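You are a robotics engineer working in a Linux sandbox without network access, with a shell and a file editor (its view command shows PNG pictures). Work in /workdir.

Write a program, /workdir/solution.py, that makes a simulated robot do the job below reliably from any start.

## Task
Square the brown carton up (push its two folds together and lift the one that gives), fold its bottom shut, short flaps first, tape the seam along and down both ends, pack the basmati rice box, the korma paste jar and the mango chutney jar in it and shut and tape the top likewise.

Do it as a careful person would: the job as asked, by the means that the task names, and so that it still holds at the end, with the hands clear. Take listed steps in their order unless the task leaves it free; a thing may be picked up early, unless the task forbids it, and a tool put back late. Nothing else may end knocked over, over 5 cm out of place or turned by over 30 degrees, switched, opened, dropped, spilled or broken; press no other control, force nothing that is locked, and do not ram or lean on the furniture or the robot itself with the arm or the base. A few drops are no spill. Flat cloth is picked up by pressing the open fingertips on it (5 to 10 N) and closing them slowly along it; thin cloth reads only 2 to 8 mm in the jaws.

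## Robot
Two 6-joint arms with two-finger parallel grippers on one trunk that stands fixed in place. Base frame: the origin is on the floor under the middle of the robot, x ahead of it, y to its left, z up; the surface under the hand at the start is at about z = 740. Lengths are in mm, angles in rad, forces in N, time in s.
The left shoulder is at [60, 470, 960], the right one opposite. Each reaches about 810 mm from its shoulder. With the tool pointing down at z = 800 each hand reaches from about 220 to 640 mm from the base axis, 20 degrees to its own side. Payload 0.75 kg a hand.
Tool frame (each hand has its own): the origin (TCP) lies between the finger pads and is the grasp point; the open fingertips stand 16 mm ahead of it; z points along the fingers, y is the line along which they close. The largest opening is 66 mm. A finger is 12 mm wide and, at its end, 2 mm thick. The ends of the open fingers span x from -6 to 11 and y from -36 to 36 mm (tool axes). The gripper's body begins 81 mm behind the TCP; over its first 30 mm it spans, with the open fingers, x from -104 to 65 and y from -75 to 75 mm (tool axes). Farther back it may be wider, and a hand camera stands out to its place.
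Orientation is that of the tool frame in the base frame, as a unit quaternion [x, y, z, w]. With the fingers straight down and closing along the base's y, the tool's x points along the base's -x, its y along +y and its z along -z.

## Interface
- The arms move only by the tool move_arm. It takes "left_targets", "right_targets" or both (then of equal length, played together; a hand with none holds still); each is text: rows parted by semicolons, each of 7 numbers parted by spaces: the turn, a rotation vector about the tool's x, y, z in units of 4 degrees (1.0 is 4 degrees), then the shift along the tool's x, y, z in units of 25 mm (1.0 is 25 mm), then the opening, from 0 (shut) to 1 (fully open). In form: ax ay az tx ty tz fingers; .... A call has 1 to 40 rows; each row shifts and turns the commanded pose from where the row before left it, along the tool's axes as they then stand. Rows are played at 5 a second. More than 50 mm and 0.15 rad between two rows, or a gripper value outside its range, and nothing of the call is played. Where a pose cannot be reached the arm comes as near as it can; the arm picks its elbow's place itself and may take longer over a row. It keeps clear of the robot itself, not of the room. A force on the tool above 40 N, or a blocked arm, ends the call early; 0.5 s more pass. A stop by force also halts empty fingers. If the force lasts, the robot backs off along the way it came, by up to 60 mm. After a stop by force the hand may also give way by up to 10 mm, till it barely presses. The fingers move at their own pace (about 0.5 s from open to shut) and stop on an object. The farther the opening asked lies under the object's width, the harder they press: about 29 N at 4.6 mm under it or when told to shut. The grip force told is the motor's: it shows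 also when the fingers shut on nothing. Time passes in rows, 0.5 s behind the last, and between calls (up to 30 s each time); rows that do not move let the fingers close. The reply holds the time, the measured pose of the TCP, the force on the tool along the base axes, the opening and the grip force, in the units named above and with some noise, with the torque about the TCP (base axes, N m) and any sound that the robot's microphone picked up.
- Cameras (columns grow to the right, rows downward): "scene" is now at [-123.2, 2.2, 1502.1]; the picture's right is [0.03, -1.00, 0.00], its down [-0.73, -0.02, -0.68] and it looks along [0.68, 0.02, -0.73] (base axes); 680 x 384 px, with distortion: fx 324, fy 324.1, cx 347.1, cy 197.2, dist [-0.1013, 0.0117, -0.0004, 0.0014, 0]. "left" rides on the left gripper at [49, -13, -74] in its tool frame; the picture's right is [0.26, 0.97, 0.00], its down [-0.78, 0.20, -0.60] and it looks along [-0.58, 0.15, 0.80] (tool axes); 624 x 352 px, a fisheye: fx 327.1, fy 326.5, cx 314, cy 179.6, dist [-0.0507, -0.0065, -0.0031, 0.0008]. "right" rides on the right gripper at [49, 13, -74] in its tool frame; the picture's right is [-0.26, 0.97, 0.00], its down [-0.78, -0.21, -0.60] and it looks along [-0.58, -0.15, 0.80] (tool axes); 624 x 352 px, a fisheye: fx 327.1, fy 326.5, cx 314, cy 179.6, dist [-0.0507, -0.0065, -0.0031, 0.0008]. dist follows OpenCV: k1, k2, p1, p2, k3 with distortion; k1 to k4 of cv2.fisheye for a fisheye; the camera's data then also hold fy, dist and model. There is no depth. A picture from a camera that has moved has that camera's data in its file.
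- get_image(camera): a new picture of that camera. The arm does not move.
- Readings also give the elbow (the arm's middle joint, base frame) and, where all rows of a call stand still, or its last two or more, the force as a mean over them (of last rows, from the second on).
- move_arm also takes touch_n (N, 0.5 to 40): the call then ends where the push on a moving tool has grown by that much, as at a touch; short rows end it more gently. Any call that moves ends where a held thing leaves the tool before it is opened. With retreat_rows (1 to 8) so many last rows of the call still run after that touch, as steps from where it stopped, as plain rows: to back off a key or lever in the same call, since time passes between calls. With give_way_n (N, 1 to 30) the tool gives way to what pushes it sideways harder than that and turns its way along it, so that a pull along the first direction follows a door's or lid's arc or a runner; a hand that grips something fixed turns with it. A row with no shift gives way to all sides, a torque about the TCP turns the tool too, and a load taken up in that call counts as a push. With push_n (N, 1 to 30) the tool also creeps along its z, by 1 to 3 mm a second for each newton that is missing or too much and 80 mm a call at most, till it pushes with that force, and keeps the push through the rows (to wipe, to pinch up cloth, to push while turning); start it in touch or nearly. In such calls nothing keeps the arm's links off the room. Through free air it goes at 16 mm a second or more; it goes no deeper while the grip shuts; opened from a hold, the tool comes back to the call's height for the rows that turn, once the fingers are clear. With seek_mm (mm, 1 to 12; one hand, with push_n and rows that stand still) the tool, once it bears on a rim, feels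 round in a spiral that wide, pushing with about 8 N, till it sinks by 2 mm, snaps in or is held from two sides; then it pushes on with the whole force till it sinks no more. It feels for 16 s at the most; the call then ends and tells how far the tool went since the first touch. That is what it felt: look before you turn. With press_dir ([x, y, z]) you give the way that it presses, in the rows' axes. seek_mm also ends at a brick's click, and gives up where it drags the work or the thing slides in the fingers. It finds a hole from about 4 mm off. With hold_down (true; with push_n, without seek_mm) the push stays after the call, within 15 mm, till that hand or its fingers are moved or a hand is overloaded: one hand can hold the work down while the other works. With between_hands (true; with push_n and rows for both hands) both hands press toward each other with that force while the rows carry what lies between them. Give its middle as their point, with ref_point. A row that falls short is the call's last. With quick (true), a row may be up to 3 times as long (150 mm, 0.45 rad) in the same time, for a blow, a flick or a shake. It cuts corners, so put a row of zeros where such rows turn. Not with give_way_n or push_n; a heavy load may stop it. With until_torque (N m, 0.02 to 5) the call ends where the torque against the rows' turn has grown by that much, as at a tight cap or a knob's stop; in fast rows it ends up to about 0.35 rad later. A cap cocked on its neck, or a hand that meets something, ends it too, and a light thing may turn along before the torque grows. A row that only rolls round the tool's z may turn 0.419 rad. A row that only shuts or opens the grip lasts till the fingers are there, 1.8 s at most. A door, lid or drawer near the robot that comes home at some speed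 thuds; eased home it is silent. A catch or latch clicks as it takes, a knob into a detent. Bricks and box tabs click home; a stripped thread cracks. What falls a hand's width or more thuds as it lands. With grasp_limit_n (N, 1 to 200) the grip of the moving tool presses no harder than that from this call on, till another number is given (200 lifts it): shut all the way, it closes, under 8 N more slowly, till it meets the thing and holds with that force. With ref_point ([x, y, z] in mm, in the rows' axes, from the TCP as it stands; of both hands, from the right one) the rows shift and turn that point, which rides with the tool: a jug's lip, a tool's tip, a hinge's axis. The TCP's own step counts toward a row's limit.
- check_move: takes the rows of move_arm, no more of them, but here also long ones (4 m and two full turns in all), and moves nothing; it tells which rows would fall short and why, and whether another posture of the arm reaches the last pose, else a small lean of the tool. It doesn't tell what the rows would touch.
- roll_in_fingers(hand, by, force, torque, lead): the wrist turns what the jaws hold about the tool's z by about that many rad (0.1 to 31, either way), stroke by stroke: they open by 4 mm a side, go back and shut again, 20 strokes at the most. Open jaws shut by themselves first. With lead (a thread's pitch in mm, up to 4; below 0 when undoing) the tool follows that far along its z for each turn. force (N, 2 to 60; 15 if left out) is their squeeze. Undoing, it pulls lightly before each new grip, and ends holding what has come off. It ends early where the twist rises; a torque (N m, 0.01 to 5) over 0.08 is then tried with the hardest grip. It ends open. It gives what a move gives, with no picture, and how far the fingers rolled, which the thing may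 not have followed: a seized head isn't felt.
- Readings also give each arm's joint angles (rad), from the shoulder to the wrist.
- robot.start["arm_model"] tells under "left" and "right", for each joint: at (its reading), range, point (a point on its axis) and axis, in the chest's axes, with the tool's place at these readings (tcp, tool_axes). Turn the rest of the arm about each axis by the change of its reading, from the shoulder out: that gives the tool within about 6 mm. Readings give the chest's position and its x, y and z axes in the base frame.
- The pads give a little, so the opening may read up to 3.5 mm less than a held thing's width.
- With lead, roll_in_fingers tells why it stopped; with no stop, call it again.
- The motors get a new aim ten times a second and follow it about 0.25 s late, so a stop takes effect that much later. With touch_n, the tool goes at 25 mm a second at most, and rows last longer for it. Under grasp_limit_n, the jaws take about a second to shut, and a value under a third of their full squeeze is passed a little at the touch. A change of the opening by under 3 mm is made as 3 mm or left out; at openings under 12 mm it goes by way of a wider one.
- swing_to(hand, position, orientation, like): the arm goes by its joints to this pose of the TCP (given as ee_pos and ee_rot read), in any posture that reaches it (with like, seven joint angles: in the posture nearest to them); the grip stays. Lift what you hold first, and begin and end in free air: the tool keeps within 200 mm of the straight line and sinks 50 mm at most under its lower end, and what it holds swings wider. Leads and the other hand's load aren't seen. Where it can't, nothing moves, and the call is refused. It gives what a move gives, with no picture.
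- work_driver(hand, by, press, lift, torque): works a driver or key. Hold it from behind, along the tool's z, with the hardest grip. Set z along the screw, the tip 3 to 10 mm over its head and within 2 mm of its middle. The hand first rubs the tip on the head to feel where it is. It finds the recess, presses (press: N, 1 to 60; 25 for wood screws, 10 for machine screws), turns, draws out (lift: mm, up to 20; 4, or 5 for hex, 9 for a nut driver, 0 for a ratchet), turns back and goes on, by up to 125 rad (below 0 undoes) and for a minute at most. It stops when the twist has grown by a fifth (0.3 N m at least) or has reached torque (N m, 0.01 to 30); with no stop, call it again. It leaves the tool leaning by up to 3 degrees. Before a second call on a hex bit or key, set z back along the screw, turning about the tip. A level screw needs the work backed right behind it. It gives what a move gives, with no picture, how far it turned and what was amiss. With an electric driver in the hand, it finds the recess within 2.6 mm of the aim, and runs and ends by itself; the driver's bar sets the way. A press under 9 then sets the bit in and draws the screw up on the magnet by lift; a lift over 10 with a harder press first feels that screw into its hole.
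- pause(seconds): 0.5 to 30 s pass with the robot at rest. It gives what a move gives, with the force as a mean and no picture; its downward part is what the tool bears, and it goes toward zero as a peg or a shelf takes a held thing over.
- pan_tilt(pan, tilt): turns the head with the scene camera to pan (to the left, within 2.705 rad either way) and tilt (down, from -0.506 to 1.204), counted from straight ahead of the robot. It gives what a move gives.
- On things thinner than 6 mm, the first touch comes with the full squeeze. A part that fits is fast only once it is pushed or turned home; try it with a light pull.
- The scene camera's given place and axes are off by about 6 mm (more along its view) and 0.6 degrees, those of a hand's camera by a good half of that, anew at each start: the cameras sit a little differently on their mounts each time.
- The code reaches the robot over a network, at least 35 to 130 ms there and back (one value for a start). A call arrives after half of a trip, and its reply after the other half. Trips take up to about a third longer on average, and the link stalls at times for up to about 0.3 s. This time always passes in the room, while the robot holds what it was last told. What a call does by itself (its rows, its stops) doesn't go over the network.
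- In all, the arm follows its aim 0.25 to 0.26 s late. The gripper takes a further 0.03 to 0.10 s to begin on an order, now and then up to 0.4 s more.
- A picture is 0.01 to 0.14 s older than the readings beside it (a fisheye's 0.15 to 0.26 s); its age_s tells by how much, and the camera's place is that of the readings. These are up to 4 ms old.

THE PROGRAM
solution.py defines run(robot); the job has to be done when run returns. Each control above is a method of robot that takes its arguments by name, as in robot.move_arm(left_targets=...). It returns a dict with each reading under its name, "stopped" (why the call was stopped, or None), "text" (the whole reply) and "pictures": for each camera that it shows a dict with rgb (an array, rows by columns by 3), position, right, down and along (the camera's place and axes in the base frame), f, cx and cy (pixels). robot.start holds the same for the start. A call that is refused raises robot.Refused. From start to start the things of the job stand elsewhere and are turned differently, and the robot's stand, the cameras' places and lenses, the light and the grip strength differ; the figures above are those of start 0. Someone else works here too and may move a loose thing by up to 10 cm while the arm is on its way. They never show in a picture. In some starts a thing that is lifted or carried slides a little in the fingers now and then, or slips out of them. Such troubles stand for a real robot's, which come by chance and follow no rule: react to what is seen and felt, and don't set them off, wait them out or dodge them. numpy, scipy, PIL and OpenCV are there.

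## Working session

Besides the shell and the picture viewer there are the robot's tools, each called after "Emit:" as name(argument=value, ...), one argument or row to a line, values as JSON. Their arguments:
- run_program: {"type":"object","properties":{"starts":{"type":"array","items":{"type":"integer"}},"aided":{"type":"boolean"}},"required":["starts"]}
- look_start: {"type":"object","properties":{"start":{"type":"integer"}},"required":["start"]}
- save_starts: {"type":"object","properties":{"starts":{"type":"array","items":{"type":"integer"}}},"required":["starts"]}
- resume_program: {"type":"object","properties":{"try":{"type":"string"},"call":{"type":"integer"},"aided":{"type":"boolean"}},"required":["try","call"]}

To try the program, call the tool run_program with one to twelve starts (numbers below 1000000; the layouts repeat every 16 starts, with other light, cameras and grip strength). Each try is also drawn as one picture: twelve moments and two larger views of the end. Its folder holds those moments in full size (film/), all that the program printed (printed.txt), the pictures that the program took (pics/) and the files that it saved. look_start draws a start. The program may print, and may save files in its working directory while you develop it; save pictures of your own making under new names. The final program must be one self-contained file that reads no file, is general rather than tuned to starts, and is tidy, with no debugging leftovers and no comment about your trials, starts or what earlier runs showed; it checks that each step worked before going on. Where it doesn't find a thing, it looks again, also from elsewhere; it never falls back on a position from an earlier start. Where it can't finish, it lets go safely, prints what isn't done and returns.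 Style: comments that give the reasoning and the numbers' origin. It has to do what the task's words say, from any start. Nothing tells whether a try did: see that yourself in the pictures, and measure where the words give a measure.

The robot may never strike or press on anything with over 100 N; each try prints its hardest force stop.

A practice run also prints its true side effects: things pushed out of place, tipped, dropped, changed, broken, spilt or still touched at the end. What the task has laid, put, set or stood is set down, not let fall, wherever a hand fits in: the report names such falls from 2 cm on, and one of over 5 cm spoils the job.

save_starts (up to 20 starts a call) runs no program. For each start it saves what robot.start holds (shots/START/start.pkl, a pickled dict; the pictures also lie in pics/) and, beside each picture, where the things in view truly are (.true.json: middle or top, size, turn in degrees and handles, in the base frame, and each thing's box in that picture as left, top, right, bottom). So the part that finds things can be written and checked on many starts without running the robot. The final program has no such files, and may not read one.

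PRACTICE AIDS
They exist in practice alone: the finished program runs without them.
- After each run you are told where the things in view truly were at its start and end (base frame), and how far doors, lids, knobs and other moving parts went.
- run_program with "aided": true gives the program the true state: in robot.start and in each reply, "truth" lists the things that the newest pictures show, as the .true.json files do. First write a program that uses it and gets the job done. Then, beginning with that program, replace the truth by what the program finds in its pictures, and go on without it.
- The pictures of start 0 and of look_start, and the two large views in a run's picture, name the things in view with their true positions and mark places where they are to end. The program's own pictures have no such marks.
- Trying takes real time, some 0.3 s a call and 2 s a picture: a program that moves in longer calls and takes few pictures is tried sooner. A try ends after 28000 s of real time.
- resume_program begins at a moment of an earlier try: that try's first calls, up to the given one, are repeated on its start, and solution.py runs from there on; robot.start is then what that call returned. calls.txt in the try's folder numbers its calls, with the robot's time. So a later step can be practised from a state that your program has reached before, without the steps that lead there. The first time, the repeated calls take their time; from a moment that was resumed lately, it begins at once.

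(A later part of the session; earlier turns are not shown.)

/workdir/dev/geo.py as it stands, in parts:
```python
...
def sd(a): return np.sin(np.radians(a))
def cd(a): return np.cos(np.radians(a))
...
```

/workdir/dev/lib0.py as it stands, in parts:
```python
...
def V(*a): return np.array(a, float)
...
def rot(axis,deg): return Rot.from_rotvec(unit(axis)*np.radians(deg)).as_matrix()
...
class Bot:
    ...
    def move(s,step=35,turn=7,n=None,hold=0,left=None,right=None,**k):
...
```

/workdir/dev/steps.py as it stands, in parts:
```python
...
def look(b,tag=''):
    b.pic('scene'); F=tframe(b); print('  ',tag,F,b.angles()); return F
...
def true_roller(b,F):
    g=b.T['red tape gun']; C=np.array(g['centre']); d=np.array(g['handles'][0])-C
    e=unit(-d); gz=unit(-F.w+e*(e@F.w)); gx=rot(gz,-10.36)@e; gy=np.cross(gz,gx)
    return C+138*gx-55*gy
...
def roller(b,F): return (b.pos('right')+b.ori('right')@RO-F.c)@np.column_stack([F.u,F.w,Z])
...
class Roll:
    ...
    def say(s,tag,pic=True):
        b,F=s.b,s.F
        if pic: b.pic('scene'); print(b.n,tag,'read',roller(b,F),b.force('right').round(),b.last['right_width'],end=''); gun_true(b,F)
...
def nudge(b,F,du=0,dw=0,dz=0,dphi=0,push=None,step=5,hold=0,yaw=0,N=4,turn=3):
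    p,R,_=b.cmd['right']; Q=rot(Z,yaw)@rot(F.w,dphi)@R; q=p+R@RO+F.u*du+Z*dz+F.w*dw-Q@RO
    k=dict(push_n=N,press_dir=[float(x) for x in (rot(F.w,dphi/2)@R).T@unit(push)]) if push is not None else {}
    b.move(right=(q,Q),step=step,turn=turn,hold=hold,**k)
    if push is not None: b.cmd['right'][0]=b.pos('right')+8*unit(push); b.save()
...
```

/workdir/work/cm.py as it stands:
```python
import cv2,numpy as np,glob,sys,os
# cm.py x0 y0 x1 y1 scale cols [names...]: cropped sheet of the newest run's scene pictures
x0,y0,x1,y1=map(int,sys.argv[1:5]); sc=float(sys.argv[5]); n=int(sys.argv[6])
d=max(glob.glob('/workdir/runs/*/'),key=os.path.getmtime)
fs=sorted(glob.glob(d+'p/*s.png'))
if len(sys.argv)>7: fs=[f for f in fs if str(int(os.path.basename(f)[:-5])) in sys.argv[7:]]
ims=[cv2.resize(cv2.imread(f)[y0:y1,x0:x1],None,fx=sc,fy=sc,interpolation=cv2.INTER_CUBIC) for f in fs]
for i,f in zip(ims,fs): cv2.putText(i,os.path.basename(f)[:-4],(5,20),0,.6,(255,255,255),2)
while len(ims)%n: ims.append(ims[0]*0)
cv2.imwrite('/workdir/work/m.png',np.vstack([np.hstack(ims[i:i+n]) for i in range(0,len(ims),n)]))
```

Emit:
resume_program(
  try="061_start10",
  call=68,
  aided=true,
)

```text
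start 10: the program ran to its end; ended at 226 s after 74 calls; force stops 0; side effects: kit carton back bottom is still touched; kit gun is still touched; picture: runs/063_start10/film.png
truly, at the start (base frame, mm): brown carton middle [445.0, -55.0, 742.0], turned -90.0 degrees; basmati rice box middle [572.0, 280.0, 773.0], turned 40.0 degrees; brown carton inside top [400.0, -55.0, 818.0], turned -90.0 degrees; korma paste jar middle [610.0, 165.0, 773.0], turned 123.0 degrees; mango chutney jar middle [447.0, 241.0, 773.0], turned -113.0 degrees; brown carton left bottom flap middle [360.0, -20.0, 748.0], turned to 0.0 degrees (shut 90.0, open 0.0); brown carton front bottom flap middle [356.0, -55.0, 742.0], turned to 0.0 degrees (shut 90.0, open 0.0); lid middle [447.0, 241.0, 802.0], turned -113.0 degrees; brown carton left wall middle [445.0, -20.0, 748.0], turned to 2.0 degrees (shut 90.0, open 0.0); brown carton back bottom flap middle [356.0, -205.0, 751.0], turned to 0.0 degrees (shut 90.0, open 0.0); brown carton back wall middle [445.0, -205.0, 751.0], turned to 178.0 degrees (shut 90.0, open 0.0); brown carton left top flap middle [530.0, -20.0, 748.0], turned to 0.0 degrees (shut 90.0, open 0.0); brown carton front top flap middle [534.0, -55.0, 742.0], turned to 0.0 degrees (shut 90.0, open 0.0); gold star middle [445.0, 395.0, 777.0], turned -90.0 degrees; brown carton back top flap middle [534.0, -205.0, 751.0], turned to 0.0 degrees (shut 90.0, open 0.0); wooden bead middle [380.0, 456.0, 752.0], turned 90.0 degrees
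truly, at the end (base frame, mm): brown carton middle [303.0, -136.0, 866.0], turned -35.0 degrees; basmati rice box middle [572.0, 280.0, 773.0], turned 40.0 degrees; brown carton inside top [347.0, -74.0, 911.0], turned -35.0 degrees; korma paste jar middle [610.0, 165.0, 773.0], turned 123.0 degrees; mango chutney jar middle [447.0, 241.0, 773.0], turned -113.0 degrees; brown carton back bottom flap middle [373.0, -44.0, 918.0], turned to 89.1 degrees (shut 90.0, open 0.0); brown carton left bottom flap middle [288.0, -32.0, 913.0], turned to 89.6 degrees (shut 90.0, open 0.0); red tape gun middle [401.0, -102.0, 1066.0], turned 149.0 degrees; brown carton back wall middle [395.0, -13.0, 866.0], turned to 91.3 degrees (shut 90.0, open 0.0); brown carton front bottom flap middle [325.0, -105.0, 918.0], turned to 89.0 degrees (shut 90.0, open 0.0); brown carton left wall middle [258.0, -10.0, 866.0], turned to 88.7 degrees (shut 90.0, open 0.0); brown carton right bottom flap middle [409.0, -117.0, 913.0], turned to 89.7 degrees (shut 90.0, open 0.0); brown carton back top flap middle [395.0, -13.0, 778.0], turned to -0.0 degrees (shut 90.0, open 0.0); brown carton right wall middle [440.0, -139.0, 866.0], turned to 88.7 degrees (shut 90.0, open 0.0); brown carton left top flap middle [257.0, -9.0, 782.0], turned to -1.4 degrees (shut 90.0, open 0.0); brown carton front top flap middle [304.0, -135.0, 778.0], turned to 2.4 degrees (shut 90.0, open 0.0)
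truly, parts that move: brown carton left bottom flap turns from 90 (shut) to 0 (open) degrees: 0 at the start, -0.3 to 149.9 on the way, 89.6 at the end; brown carton front bottom flap turns from 90 (shut) to 0 (open) degrees: 0 at the start, -6.3 to 90.4 on the way, 89 at the end; brown carton left wall turns from 90 (shut) to 0 (open) degrees: 2 at the start, 2 to 88.9 on the way, 88.7 at the end; brown carton back bottom flap turns from 90 (shut) to 0 (open) degrees: 0 at the start, -6.7 to 89.1 on the way, 89.1 at the end; brown carton back wall turns from 90 (shut) to 0 (open) degrees: 178 at the start, 91.1 to 178 on the way, 91.3 at the end; brown carton left top flap turns from 90 (shut) to 0 (open) degrees: 0 at the start, -1.4 to 0 on the way, -1.4 at the end; brown carton front top flap turns from 90 (shut) to 0 (open) degrees: 0 at the start, -2.1 to 2.4 on the way, 2.4 at the end; brown carton back top flap turns from 90 (shut) to 0 (open) degrees: 0 at the start, 0 to 4.8 on the way, -0 at the end
```

```bash
cd /workdir; cat $(ls -dt runs/*/ | head -1)log.txt
```

```text
    c[353.5 -77.5] psi57.8 btf=1 ftf=1 ltf=-1 lw=86 rtf=1 rw=86
[74] t=110 (45, 62, 20) | l p[273 -38 980] e[-16  -1   5] F[-9 13  0] w0.0 | r p[ 433 -136  970] e[ 15 -18  -6] F[21  6  6] w0.0 || bbf=-3 btf=1 fbf=-4 ftf=2 lbf=34 ltf=-1 lw=80 rbf=33 rtf=1 rw=80
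       c[351.  -81.5] psi57.9
[77] t=112 (95, 58, 20) | l p[300 -48 942] e[-5 -1 14] F[-2  2 10] w0.0 | r p[ 416 -125  941] e[ 15 -17  13] F[ 8 -2 17] w0.0 || bbf=-4 btf=2 fbf=-3 lbf=78 ltf=-1 lw=87 rbf=80 rtf=1 rw=87
       c[353. -79.] psi57.0
[80] t=115 (145, 50, 6) | l p[289 -33 897] e[1 3 7] F[-5 11  1] w0.0 | r p[ 409 -114  894] e[-10   5   3] F[2 5 6] w0.0 || bbf=-2 btf=3 fbf=-1 lbf=130 ltf=-1 lw=87 rbf=140 rtf=1 rw=87
       c[348. -70.] psi55.6
[83] t=118 (190, 46, 0) | l p[279 -16 888] e[21  2  6] F[ 17 -23   5] w0.0 | r p[ 415 -112  885] e[-33  25   3] F[-17  -2   5] w0.0 || bbf=-2 btf=5 fbf=-1 ftf=-2 lbf=150 ltf=-1 lw=88 rbf=153 rtf=1 rw=88
       c[348. -62.] psi55.2
   short c[352.5 -75. ] psi55.0 bbf=-2 btf=1 fbf=-1 ftf=1 lbf=92 ltf=-1 lw=87 rbf=94 rtf=1 rw=87
88
   long c[349.5 -76.5] psi54.1 bbf=50 fbf=53 ftf=2 lbf=88 ltf=-1 lw=89 rbf=88 rtf=1 rw=89
    c[350.5 -74. ] psi54.3 bbf=86 btf=1 fbf=85 ftf=1 lbf=90 ltf=-1 lw=89 rbf=90 rtf=1 rw=89
gun 115
RO [201.9  26.1  -4. ]
120 start read [-149.1   -0.3  862.9] [  2.   2. -11.] 21.6      phi 23 roller u-150 w-1 z862 (C w10 H w18)  box [  1.8  -0.1 911. ] 54.0
122 wall read [-117.    -3.1  866.6] [22.  2. -2.] 22.0      phi 17 roller u-124 w-2 z863 (C w5 H w9)  box [  1.8  -0.1 911. ] 54.0
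    >> heard: rip
    >> heard: rip
126 over read [-106.9    2.3  937.7] [-3. -3. -9.] 22.0      phi 18 roller u-115 w5 z934 (C w12 H w16)  box [  2.6  -0.6 912. ] 55.0
    >> heard: rip
129 down read [-87.5  11.4 934.6] [13.  6.  8.] 21.6      phi 7 roller u-90 w15 z936 (C w20 H w23)  box [  2.4   0.7 911. ] 55.0
131 -104 read [-97.6   6.5 934.6] [10.  6.  5.] 21.6      phi 8 roller u-99 w11 z937 (C w14 H w16)  box [  2.4   0.7 911. ] 55.0
    >> heard: rip
133 -45 read [-52.7   1.8 932.5] [11.  5.  9.] 21.6      phi 7 roller u-55 w7 z936 (C w8 H w9)  box [  2.4   0.7 911. ] 55.0
    >> heard: rip, rip
135 15 read [ 14.9  -0.  931.3] [8. 6. 8.] 21.6      phi 7 roller u14 w7 z936 (C w7 H w7)  box [  2.4   0.7 911. ] 55.0
    c[349.  -74.5] psi54.7 bbf=89 fbf=89 ftf=2 lbf=90 ltf=-1 lw=89 rbf=90 rw=89
side 140
    >> every row is in reach
    >> every row is in reach
```

```bash
cd /workdir; cat > dev/e.py <<'E'
def run(robot):
    b=Bot(robot); zt=919; F=look(b); say=Roll(b,F).say
    r=roller(b,F); nudge(b,F,du=55-r[0],dw=-.7*(r[1]+4),dphi=-8,push=-Z,step=5); say(55)
    r=roller(b,F); nudge(b,F,du=98-r[0],dw=-.7*(r[1]+6),dphi=-10,push=-Z,step=5); say(98)
    th=0
    for k in range(5):
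        t0,t1=th,th+13; th=t1; rad=lambda t:np.interp(t,(0,25,45,65),(29,32,34,32))
        nudge(b,F,du=rad(t1)*sd(t1)-rad(t0)*sd(t0),dz=rad(t1)*cd(t1)-rad(t0)*cd(t0),dphi=-12,push=-Z*cd(th-6)-F.u*sd(th-6),step=3,turn=2); say(('c',k))
    print('corner',b.n)
    for k in range(4):
        nudge(b,F,dz=-14,push=-F.u-.25*Z,step=3); say(('d',k))
    print('down',b.n)
    nudge(b,F,du=25,hold=1); say('off')
    for k in range(4):
        b.move(right=(b.cmd['right'][0]+16*Z,rot(F.w,8)@b.cmd['right'][1]),turn=3,hold=1); say('away')
E
./mk dev/e.py 063 140
```

```text
(no output)
```

Emit:
resume_program(
  try="063_start10",
  call=140,
  aided=true,
)

```text
start 10: the program ran to its end; ended at 268 s after 33 calls; force stops 0; side effects: kit gun is still touched; picture: runs/064_start10/film.png
truly, at the start (base frame, mm): brown carton middle [445.0, -55.0, 742.0], turned -90.0 degrees; basmati rice box middle [572.0, 280.0, 773.0], turned 40.0 degrees; brown carton inside top [400.0, -55.0, 818.0], turned -90.0 degrees; korma paste jar middle [610.0, 165.0, 773.0], turned 123.0 degrees; mango chutney jar middle [447.0, 241.0, 773.0], turned -113.0 degrees; brown carton left bottom flap middle [360.0, -20.0, 748.0], turned to 0.0 degrees (shut 90.0, open 0.0); brown carton front bottom flap middle [356.0, -55.0, 742.0], turned to 0.0 degrees (shut 90.0, open 0.0); lid middle [447.0, 241.0, 802.0], turned -113.0 degrees; brown carton left wall middle [445.0, -20.0, 748.0], turned to 2.0 degrees (shut 90.0, open 0.0); brown carton back bottom flap middle [356.0, -205.0, 751.0], turned to 0.0 degrees (shut 90.0, open 0.0); brown carton back wall middle [445.0, -205.0, 751.0], turned to 178.0 degrees (shut 90.0, open 0.0); brown carton left top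 flap middle [530.0, -20.0, 748.0], turned to 0.0 degrees (shut 90.0, open 0.0); brown carton front top flap middle [534.0, -55.0, 742.0], turned to 0.0 degrees (shut 90.0, open 0.0); gold star middle [445.0, 395.0, 777.0], turned -90.0 degrees; brown carton back top flap middle [534.0, -205.0, 751.0], turned to 0.0 degrees (shut 90.0, open 0.0); wooden bead middle [380.0, 456.0, 752.0], turned 90.0 degrees
truly, at the end (base frame, mm): brown carton middle [302.0, -135.0, 867.0], turned -35.0 degrees; basmati rice box middle [572.0, 280.0, 773.0], turned 40.0 degrees; brown carton inside top [346.0, -72.0, 912.0], turned -35.0 degrees; korma paste jar middle [610.0, 165.0, 773.0], turned 123.0 degrees; mango chutney jar middle [447.0, 241.0, 773.0], turned -113.0 degrees; brown carton back bottom flap middle [371.0, -43.0, 919.0], turned to 89.4 degrees (shut 90.0, open 0.0); brown carton left bottom flap middle [287.0, -31.0, 914.0], turned to 89.6 degrees (shut 90.0, open 0.0); red tape gun middle [179.0, 60.0, 997.0], turned -39.0 degrees; brown carton back wall middle [394.0, -12.0, 868.0], turned to 91.3 degrees (shut 90.0, open 0.0); brown carton front bottom flap middle [323.0, -104.0, 919.0], turned to 89.0 degrees (shut 90.0, open 0.0); brown carton left wall middle [257.0, -9.0, 866.0], turned to 88.7 degrees (shut 90.0, open 0.0); brown carton right bottom flap middle [408.0, -115.0, 915.0], turned to 89.7 degrees (shut 90.0, open 0.0); brown carton back top flap middle [394.0, -13.0, 779.0], turned to 0.4 degrees (shut 90.0, open 0.0); brown carton right wall middle [439.0, -138.0, 869.0], turned to 88.7 degrees (shut 90.0, open 0.0); brown carton left top flap middle [257.0, -8.0, 781.0], turned to -1.3 degrees (shut 90.0, open 0.0); brown carton front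 top flap middle [304.0, -135.0, 779.0], turned to 1.9 degrees (shut 90.0, open 0.0)
truly, parts that move: brown carton left bottom flap turns from 90 (shut) to 0 (open) degrees: 0 at the start, -0.3 to 149.9 on the way, 89.6 at the end; brown carton front bottom flap turns from 90 (shut) to 0 (open) degrees: 0 at the start, -6.3 to 90.4 on the way, 89 at the end; brown carton left wall turns from 90 (shut) to 0 (open) degrees: 2 at the start, 2 to 88.9 on the way, 88.7 at the end; brown carton back bottom flap turns from 90 (shut) to 0 (open) degrees: 0 at the start, -6.7 to 89.4 on the way, 89.4 at the end; brown carton back wall turns from 90 (shut) to 0 (open) degrees: 178 at the start, 91.1 to 178 on the way, 91.3 at the end; brown carton left top flap turns from 90 (shut) to 0 (open) degrees: 0 at the start, -1.4 to 0 on the way, -1.3 at the end; brown carton front top flap turns from 90 (shut) to 0 (open) degrees: 0 at the start, -2.1 to 4.4 on the way, 1.9 at the end; brown carton back top flap turns from 90 (shut) to 0 (open) degrees: 0 at the start, -2.1 to 4.8 on the way, 0.4 at the end
```

```bash
cd /workdir; cat $(ls -dt runs/*/ | head -1)log.txt; python3 work/cm.py 260 170 500 384 1.6 4
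```

```text
    c[349.  -74.5] psi54.7 bbf=89 fbf=89 ftf=2 lbf=90 ltf=-1 lw=89 rbf=90 rw=89
    >> heard: rip, rip
143 55 read [ 52.3  -2.4 927.2] [ 7.  7. 10.] 21.6      phi -1 roller u53 w6 z936 (C w6 H w5)  box [  1.9  -0.7 911. ] 55.0
    >> heard: rip, rip
145 98 read [ 84.4   0.7 921.8] [ 2. -3. 12.] 21.6      phi -15 roller u86 w9 z935 (C w5 H w3)  box [  1.9  -0.7 911. ] 55.0
147 ('c', 0) read [ 89.7  -3.  915.8] [-1. -7.  7.] 22.0      phi -30 roller u90 w8 z933 (C w4 H w2)  box [  1.3  -1.6 911. ] 55.0
149 ('c', 1) read [ 95.9  -4.5 905.5] [-1. -4.  8.] 22.7      phi -46 roller u92 w9 z931 (C w4 H w1)  box [  1.3  -1.6 911. ] 55.0
151 ('c', 2) read [ 90.9  -3.3 899. ] [ 2. -9.  6.] 23.0      phi -61 roller u91 w10 z930 (C w5 H w1)  box [  1.3  -1.6 911. ] 55.0
153 ('c', 3) read [ 87.3  -5.3 885.7] [  4. -11.   6.] 24.8      phi -77 roller u88 w5 z930 (C w4 H w3)  box [  1.3  -1.6 911. ] 55.0
155 ('c', 4) read [ 80.1  -3.8 877.2] [  6. -10.   8.] 25.9      phi -91 roller u90 w8 z928 (C w5 H w3)  box [  1.6  -3.  911. ] 55.0
corner 155
157 ('d', 0) read [ 77.2  -3.  871.4] [-1.  5. 11.] 27.0      phi -94 roller u87 w9 z927 (C w5 H w2)  box [  1.6  -3.  911. ] 55.0
159 ('d', 1) read [ 73.1  -4.4 859.6] [-2.  5. 12.] 29.2      phi -98 roller u83 w8 z927 (C w4 H w1)  box [  1.6  -3.  911. ] 55.0
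161 ('d', 2) read [ 71.   -1.4 862. ] [ 0. -0.  0.] 28.4      phi -100 roller u82 w6 z928 (C w3 H w1)  box [  1.6  -3.  911. ] 55.0
163 ('d', 3) read [ 68.3   1.4 863.8] [-4.  7.  5.] 28.1      phi -103 roller u83 w9 z928 (C w2 H w-2)  box [  1.9  -0.7 911. ] 55.0
down 163
165 off read [ 74.4   2.8 862.8] [  4. -14.   7.] 28.1      phi -102 roller u88 w12 z928 (C w9 H w6)  box [  6.1  -0.  913. ] 55.0
167 away read [ 81.8   4.6 857.8] [-3. 13.  2.] 28.4      phi -99 roller u89 w13 z926 (C w9 H w6)  box [  8.3  -0.4 914. ] 55.0
169 away read [ 89.7   7.5 853. ] [-2. 13.  4.] 29.2      phi -94 roller u89 w16 z926 (C w10 H w6)  box [  7.5   0.2 914. ] 55.0
171 away read [100.1   9.9 850. ] [-1. 14.  6.] 29.9      phi -88 roller u89 w19 z926 (C w11 H w7)  box [  8.3  -0.4 914. ] 55.0
173 away read [102.4  13.3 856. ] [  3. -10.   1.] 28.4      phi -83 roller u87 w15 z925 (C w11 H w9)  box [  3.9   0.3 912. ] 55.0
```

```bash
cd /workdir; cat > dev/e.py <<'E'
def run(robot):
    b=Bot(robot); zt=919; F=look(b); say=Roll(b,F).say
    nudge(b,F,dz=25,hold=1); say('lift')
    nudge(b,F,du=22,hold=1); say('moved')
    nudge(b,F,dz=-15,push=-Z,N=2,step=3,hold=3); say('down')
    nudge(b,F,du=15,push=-Z,N=2,step=3); say('roll')
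    nudge(b,F,dz=25,hold=1); say('lift')
    nudge(b,F,dphi=27,hold=1); say('tilt')
    nudge(b,F,dz=-15,push=-Z,N=2,step=3,hold=3); say('down')
    nudge(b,F,du=20,push=-Z,N=2,step=3); say('roll')
    nudge(b,F,du=20,push=-Z,N=2,step=3); say('roll')
    for k in range(5): nudge(b,F,dz=25,dphi=-8,hold=1); say('lift')
E
./mk dev/e.py 063 140
```

```text
(no output)
```

Emit:
resume_program(
  try="063_start10",
  call=140,
  aided=true,
)

```text
start 10: the program ran to its end; ended at 261 s after 29 calls; force stops 0; side effects: kit carton back bottom is still touched; kit gun is still touched; picture: runs/065_start10/film.png
truly, at the start (base frame, mm): brown carton middle [445.0, -55.0, 742.0], turned -90.0 degrees; basmati rice box middle [572.0, 280.0, 773.0], turned 40.0 degrees; brown carton inside top [400.0, -55.0, 818.0], turned -90.0 degrees; korma paste jar middle [610.0, 165.0, 773.0], turned 123.0 degrees; mango chutney jar middle [447.0, 241.0, 773.0], turned -113.0 degrees; brown carton left bottom flap middle [360.0, -20.0, 748.0], turned to 0.0 degrees (shut 90.0, open 0.0); brown carton front bottom flap middle [356.0, -55.0, 742.0], turned to 0.0 degrees (shut 90.0, open 0.0); lid middle [447.0, 241.0, 802.0], turned -113.0 degrees; brown carton left wall middle [445.0, -20.0, 748.0], turned to 2.0 degrees (shut 90.0, open 0.0); brown carton back bottom flap middle [356.0, -205.0, 751.0], turned to 0.0 degrees (shut 90.0, open 0.0); brown carton back wall middle [445.0, -205.0, 751.0], turned to 178.0 degrees (shut 90.0, open 0.0); brown carton left top flap middle [530.0, -20.0, 748.0], turned to 0.0 degrees (shut 90.0, open 0.0); brown carton front top flap middle [534.0, -55.0, 742.0], turned to 0.0 degrees (shut 90.0, open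 0.0); gold star middle [445.0, 395.0, 777.0], turned -90.0 degrees; brown carton back top flap middle [534.0, -205.0, 751.0], turned to 0.0 degrees (shut 90.0, open 0.0); wooden bead middle [380.0, 456.0, 752.0], turned 90.0 degrees
truly, at the end (base frame, mm): brown carton middle [303.0, -137.0, 866.0], turned -35.0 degrees; basmati rice box middle [572.0, 280.0, 773.0], turned 40.0 degrees; brown carton inside top [347.0, -74.0, 911.0], turned -35.0 degrees; korma paste jar middle [610.0, 165.0, 773.0], turned 123.0 degrees; mango chutney jar middle [447.0, 241.0, 773.0], turned -113.0 degrees; brown carton back bottom flap middle [372.0, -45.0, 918.0], turned to 89.2 degrees (shut 90.0, open 0.0); brown carton left bottom flap middle [288.0, -33.0, 913.0], turned to 89.6 degrees (shut 90.0, open 0.0); red tape gun middle [309.0, -33.0, 1207.0], turned -41.0 degrees; brown carton back wall middle [395.0, -13.0, 866.0], turned to 91.3 degrees (shut 90.0, open 0.0); brown carton front bottom flap middle [325.0, -106.0, 918.0], turned to 88.9 degrees (shut 90.0, open 0.0); brown carton left wall middle [258.0, -10.0, 866.0], turned to 88.7 degrees (shut 90.0, open 0.0); brown carton right bottom flap middle [409.0, -117.0, 913.0], turned to 89.7 degrees (shut 90.0, open 0.0); brown carton back top flap middle [395.0, -13.0, 778.0], turned to -0.4 degrees (shut 90.0, open 0.0); brown carton right wall middle [440.0, -140.0, 866.0], turned to 88.7 degrees (shut 90.0, open 0.0); brown carton left top flap middle [257.0, -10.0, 782.0], turned to -1.3 degrees (shut 90.0, open 0.0); brown carton front top flap middle [304.0, -135.0, 778.0], turned to 2.7 degrees (shut 90.0, open 0.0)
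truly, parts that move: brown carton left bottom flap turns from 90 (shut) to 0 (open) degrees: 0 at the start, 0 to 89.6 on the way, 89.6 at the end; brown carton front bottom flap turns from 90 (shut) to 0 (open) degrees: 0 at the start, 0 to 89 on the way, 88.9 at the end; brown carton left wall turns from 90 (shut) to 0 (open) degrees: 2 at the start, 2 to 88.7 on the way, 88.7 at the end; brown carton back bottom flap turns from 90 (shut) to 0 (open) degrees: 0 at the start, 0 to 89.2 on the way, 89.2 at the end; brown carton back wall turns from 90 (shut) to 0 (open) degrees: 178 at the start, 91.3 to 178 on the way, 91.3 at the end; brown carton left top flap turns from 90 (shut) to 0 (open) degrees: 0 at the start, -1.4 to 0 on the way, -1.3 at the end; brown carton front top flap turns from 90 (shut) to 0 (open) degrees: 0 at the start, 0 to 2.7 on the way, 2.7 at the end; brown carton back top flap turns from 90 (shut) to 0 (open) degrees: 0 at the start, -0.4 to 0 on the way, -0.4 at the end
```

```bash
cd /workdir; cat $(ls -dt runs/*/ | head -1)log.txt; python3 work/cm.py 300 190 480 360 2.2 4
```

```text
    c[349.  -74.5] psi54.7 bbf=89 fbf=89 ftf=2 lbf=90 ltf=-1 lw=89 rbf=90 rw=89
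143 lift read [ 14.1  -6.8 944.9] [ -8.  -8. -11.] 21.6      phi 6 roller u13 w0 z950 (C w4 H w7)  box [  1.9  -0.7 911. ] 55.0
145 moved read [ 37.6  -5.2 943.9] [6. 5. 1.] 21.6      phi 6 roller u36 w4 z949 (C w7 H w10)  box [  1.9  -0.7 911. ] 55.0
    >> heard: rip
147 down read [ 39.2  -0.5 930.6] [7. 6. 4.] 21.6      phi 7 roller u37 w6 z935 (C w8 H w10)  box [  1.9  -0.7 911. ] 55.0
    >> heard: rip
149 roll read [ 51.5  -0.9 930.4] [6. 4. 1.] 21.6      phi 7 roller u49 w6 z935 (C w8 H w10)  box [  1.9  -0.7 911. ] 55.0
151 lift read [ 52.2  -7.2 949. ] [ -6.  -6. -11.] 21.6      phi 6 roller u51 w1 z955 (C w5 H w8)  box [  1.9  -0.7 911. ] 55.0
153 tilt read [ 50.5  -5.  954. ] [-4. -0. -2.] 21.6      phi 32 roller u49 w-3 z952 (C w2 H w5)  box [  1.9  -0.7 911. ] 55.0
155 down read [ 56.3  -2.6 939. ] [ 0. -0.  3.] 21.6      phi 34 roller u55 w-4 z937 (C w2 H w5)  box [  1.9  -0.7 911. ] 55.0
    >> heard: rip
157 roll read [ 75.2   0.7 937.9] [13.  5.  3.] 21.6      phi 36 roller u77 w-1 z938 (C w5 H w9)  box [  1.9  -0.7 911. ] 55.0
    >> heard: rip
159 roll read [ 94.4   1.5 937.7] [11.  6.  3.] 21.6      phi 36 roller u95 w1 z937 (C w5 H w8)  box [  1.9  -0.7 911. ] 55.0
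161 lift read [ 91.6  -6.5 940.3] [  2.   2. -11.] 21.6      phi 26 roller u91 w-3 z942 (C w5 H w11)  box [  1.9  -0.7 911. ] 55.0
163 lift read [ 90.5  -6.8 965.3] [  2.   2. -11.] 21.6      phi 18 roller u90 w-0 z969 (C w7 H w13)  box [  1.9  -0.7 911. ] 55.0
165 lift read [ 93.9  -7.7 998.5] [-1. -2. -8.] 21.6      phi 10 roller u93 w2 z1004 (C w7 H w10)  box [  1.9  -0.7 911. ] 55.0
    >> heard: snap
167 lift read [  92.9   -4.5 1028.6] [ -7. -11. -15.] 21.6      phi 2 roller u94 w7 z1037 (C w9 H w10)  box [  1.9  -0.7 911. ] 55.0
169 lift read [  94.1   -2.8 1053.3] [ -6. -14. -18.] 21.6      phi -6 roller u96 w10 z1064 (C w11 H w11)  box [  1.9  -0.7 911. ] 55.0
```

View /workdir/work/m.png

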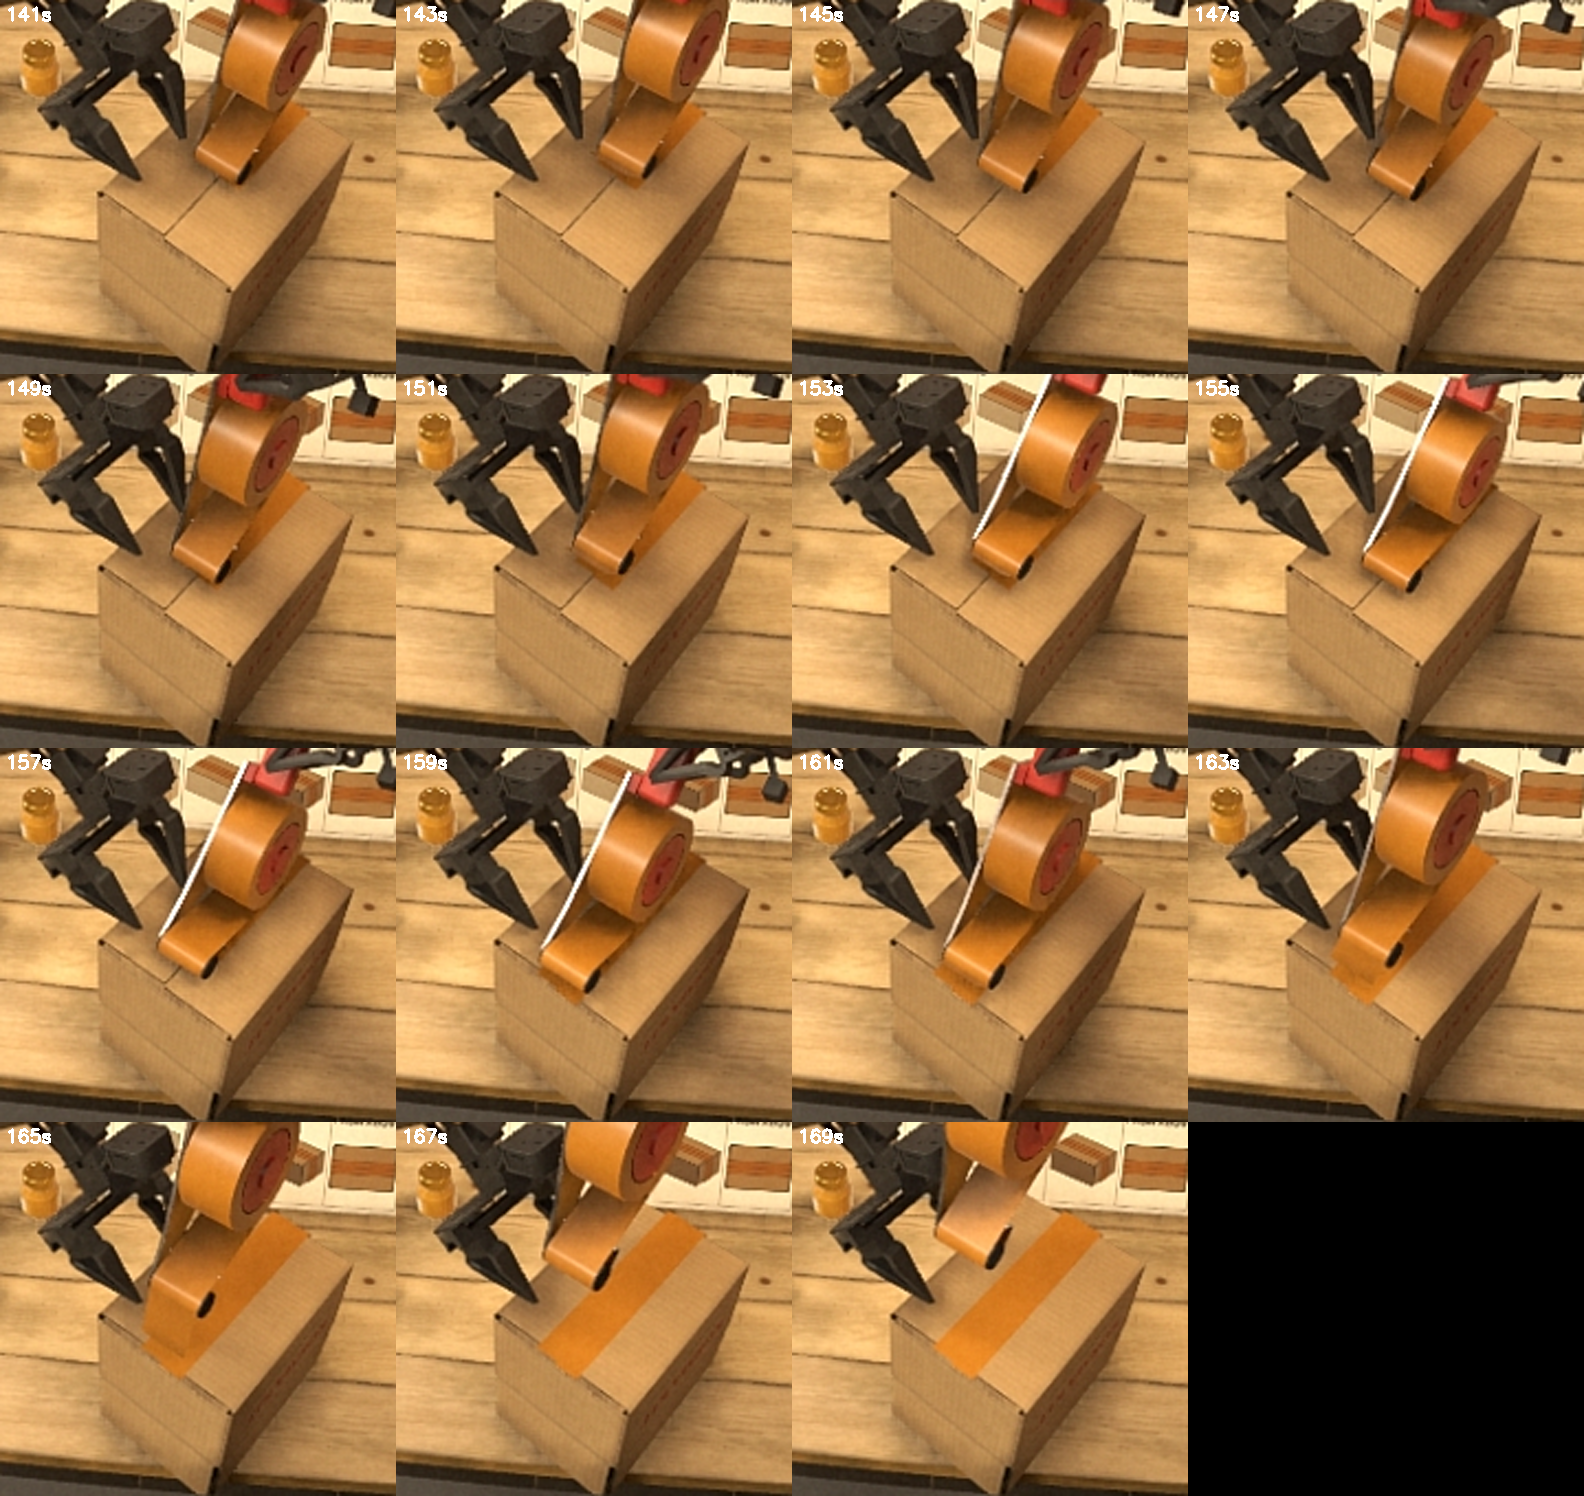

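```bash
cd /workdir; cat > dev/e.py <<'E'
def run(robot):
    b=Bot(robot); zt=919; F=look(b); say=Roll(b,F).say
    def tr(): return (true_roller(b,F)-F.c)@np.column_stack([F.u,F.w,Z])
    for u in (65,112):
        r=roller(b,F); nudge(b,F,du=u-r[0],dw=-.7*(r[1]+5),push=-Z,step=6,N=3); say(u)
    nudge(b,F,dz=25,hold=1); nudge(b,F,du=15,dphi=-35); nudge(b,F,dphi=-32,hold=1); say('turned')
    for k in range(2): e=V(140,0,913)-tr(); nudge(b,F,*e,hold=1); say('placed')
    print('placed',b.n)
    nudge(b,F,du=-12,push=-F.u,step=3,N=6,hold=3); say('wall')
    for k in range(4): nudge(b,F,dz=-15,push=-F.u,step=3,N=6); say(('d',k))
    print('down',b.n)
    nudge(b,F,du=30,hold=1); say('off')
    for k in range(4):
        b.move(right=(b.cmd['right'][0]+25*Z,rot(F.w,10)@b.cmd['right'][1]),turn=3,hold=1); say('away')
E
./mk dev/e.py 063 140
```

```text
(no output)
```

Emit:
resume_program(
  try="063_start10",
  call=140,
  aided=true,
)

```text
start 10: the program ran to its end; ended at 265 s after 33 calls; force stops 0; side effects: kit carton back bottom is still touched; kit gun is still touched; picture: runs/066_start10/film.png
truly, at the start (base frame, mm): brown carton middle [445.0, -55.0, 742.0], turned -90.0 degrees; basmati rice box middle [572.0, 280.0, 773.0], turned 40.0 degrees; brown carton inside top [400.0, -55.0, 818.0], turned -90.0 degrees; korma paste jar middle [610.0, 165.0, 773.0], turned 123.0 degrees; mango chutney jar middle [447.0, 241.0, 773.0], turned -113.0 degrees; brown carton left bottom flap middle [360.0, -20.0, 748.0], turned to 0.0 degrees (shut 90.0, open 0.0); brown carton front bottom flap middle [356.0, -55.0, 742.0], turned to 0.0 degrees (shut 90.0, open 0.0); lid middle [447.0, 241.0, 802.0], turned -113.0 degrees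; brown carton left wall middle [445.0, -20.0, 748.0], turned to 2.0 degrees (shut 90.0, open 0.0); brown carton back bottom flap middle [356.0, -205.0, 751.0], turned to 0.0 degrees (shut 90.0, open 0.0); brown carton back wall middle [445.0, -205.0, 751.0], turned to 178.0 degrees (shut 90.0, open 0.0); brown carton left top flap middle [530.0, -20.0, 748.0], turned to 0.0 degrees (shut 90.0, open 0.0); brown carton front top flap middle [534.0, -55.0, 742.0], turned to 0.0 degrees (shut 90.0, open 0.0); gold star middle [445.0, 395.0, 777.0], turned -90.0 degrees; brown carton back top flap middle [534.0, -205.0, 751.0], turned to 0.0 degrees (shut 90.0, open 0.0); wooden bead middle [380.0, 456.0, 752.0], turned 90.0 degrees
truly, at the end (base frame, mm): brown carton middle [323.0, -138.0, 866.0], turned -29.0 degrees; basmati rice box middle [572.0, 280.0, 773.0], turned 40.0 degrees; brown carton inside top [361.0, -71.0, 911.0], turned -29.0 degrees; korma paste jar middle [610.0, 165.0, 773.0], turned 123.0 degrees; brown carton back bottom flap middle [383.0, -39.0, 918.0], turned to 89.1 degrees (shut 90.0, open 0.0); brown carton left bottom flap middle [298.0, -36.0, 913.0], turned to 89.6 degrees (shut 90.0, open 0.0); red tape gun middle [161.0, 52.0, 1028.0], turned -35.0 degrees; brown carton back wall middle [401.0, -5.0, 866.0], turned to 91.3 degrees (shut 90.0, open 0.0); brown carton front bottom flap middle [342.0, -105.0, 918.0], turned to 88.9 degrees (shut 90.0, open 0.0); brown carton left wall middle [265.0, -17.0, 866.0], turned to 88.7 degrees (shut 90.0, open 0.0); brown carton back top flap middle [401.0, -5.0, 778.0], turned to -0.4 degrees (shut 90.0, open 0.0); brown carton left top flap middle [264.0, -16.0, 782.0], turned to -1.3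 degrees (shut 90.0, open 0.0); brown carton front top flap middle [324.0, -137.0, 778.0], turned to 1.2 degrees (shut 90.0, open 0.0); lid middle [447.0, 241.0, 802.0], turned -113.0 degrees; lid middle [610.0, 165.0, 802.0], turned 123.0 degrees; carton leaflet middle [732.0, -130.0, 873.0], turned -90.0 degrees
truly, parts that move: brown carton left bottom flap turns from 90 (shut) to 0 (open) degrees: 0 at the start, 0 to 89.6 on the way, 89.6 at the end; brown carton front bottom flap turns from 90 (shut) to 0 (open) degrees: 0 at the start, 0 to 89 on the way, 88.9 at the end; brown carton left wall turns from 90 (shut) to 0 (open) degrees: 2 at the start, 2 to 88.7 on the way, 88.7 at the end; brown carton back bottom flap turns from 90 (shut) to 0 (open) degrees: 0 at the start, 0 to 89.1 on the way, 89.1 at the end; brown carton back wall turns from 90 (shut) to 0 (open) degrees: 178 at the start, 91.3 to 178 on the way, 91.3 at the end; brown carton left top flap turns from 90 (shut) to 0 (open) degrees: 0 at the start, -1.4 to 0 on the way, -1.3 at the end; brown carton front top flap turns from 90 (shut) to 0 (open) degrees: 0 at the start, 0 to 3 on the way, 1.2 at the end; brown carton back top flap turns from 90 (shut) to 0 (open) degrees: 0 at the start, -0.7 to 0 on the way, -0.4 at the end
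```

```bash
cd /workdir; cat $(ls -dt runs/*/ | head -1)log.txt; python3 work/cm.py 270 214 470 384 1.9 4
```

```text
    c[349.  -74.5] psi54.7 bbf=89 fbf=89 ftf=2 lbf=90 ltf=-1 lw=89 rbf=90 rw=89
    >> heard: rip, rip
143 65 read [ 64.7  -2.8 929.9] [8. 8. 8.] 21.6      phi 7 roller u64 w3 z936 (C w5 H w6)  box [  1.9  -0.7 911. ] 55.0
    >> heard: rip
145 112 read [112.3  -4.6 929.2] [4. 5. 7.] 21.6      phi 7 roller u112 w3 z936 (C w3 H w3)  box [  1.9  -0.7 911. ] 55.0
149 turned read [130.  -10.8 939.7] [  4. -19.  -7.] 21.6      phi -58 roller u147 w5 z950 (C w0 H w-2)  box [  1.3  -1.6 911. ] 55.0
151 placed read [123.6 -14.9 897.7] [-4. 15. -3.] 21.6      phi -59 roller u143 w3 z908 (C w-2 H w-4)  box [  1.3  -1.6 911. ] 55.0
153 placed read [120.6 -17.4 898.2] [-5. 21. -4.] 21.6      phi -60 roller u139 w2 z909 (C w-3 H w-7)  box [  1.3  -1.6 911. ] 55.0
placed 153
    >> heard: rip
155 wall read [110.6 -19.1 895.6] [-8. 20. -5.] 21.6      phi -58 roller u129 w-1 z906 (C w-9 H w-14)  box [  0.5  -1.  911. ] 55.0
    >> heard: rip
157 ('d', 0) read [108.1 -19.7 880.5] [-8. 20. -5.] 22.0      phi -57 roller u130 w-1 z888 (C w-10 H w-15)  box [ -0.3  -0.4 911. ] 55.0
159 ('d', 1) read [100.5 -20.3 867.6] [-8. 18. -6.] 22.0      phi -57 roller u123 w-2 z875 (C w-9 H w-15)  box [ -5.9   7.2 911. ] 59.0
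    >> heard: rip
161 ('d', 2) read [ 97.3 -20.9 852.8] [-7. 16. -6.] 22.0      phi -55 roller u122 w-2 z858 (C w-11 H w-17)  box [ -7.8   9.8 911. ] 61.0
163 ('d', 3) read [ 96.4 -21.3 839.9] [-9. 14. -4.] 22.0      phi -55 roller u122 w-2 z845 (C w-12 H w-19)  box [ -7.8   9.8 911. ] 61.0
down 163
165 off read [ 99.6 -18.6 850.6] [  4. -14.  -4.] 22.0      phi -57 roller u123 w4 z856 (C w-5 H w-11)  box [ -7.8   9.8 911. ] 61.0
167 away read [121.3 -24.7 838.7] [ -1.   4. -10.] 22.0      phi -49 roller u144 w-1 z846 (C w-6 H w-10)  box [ -7.8   9.8 911. ] 61.0
169 away read [150.2 -25.  842.5] [ -2.   4. -11.] 22.0      phi -39 roller u171 w-4 z852 (C w-7 H w-9)  box [ -7.8   9.8 911. ] 61.0
171 away read [182.8 -24.3 851.7] [ -2.   3. -10.] 22.0      phi -29 roller u200 w-4 z863 (C w-5 H w-6)  box [ -7.8   9.8 911. ] 61.0
    >> heard: snap
173 away read [217.6 -25.  867.2] [ -1.   1. -11.] 22.0      phi -19 roller u233 w-4 z880 (C w-6 H w-7)  box [ -7.8   9.8 911. ] 61.0
```

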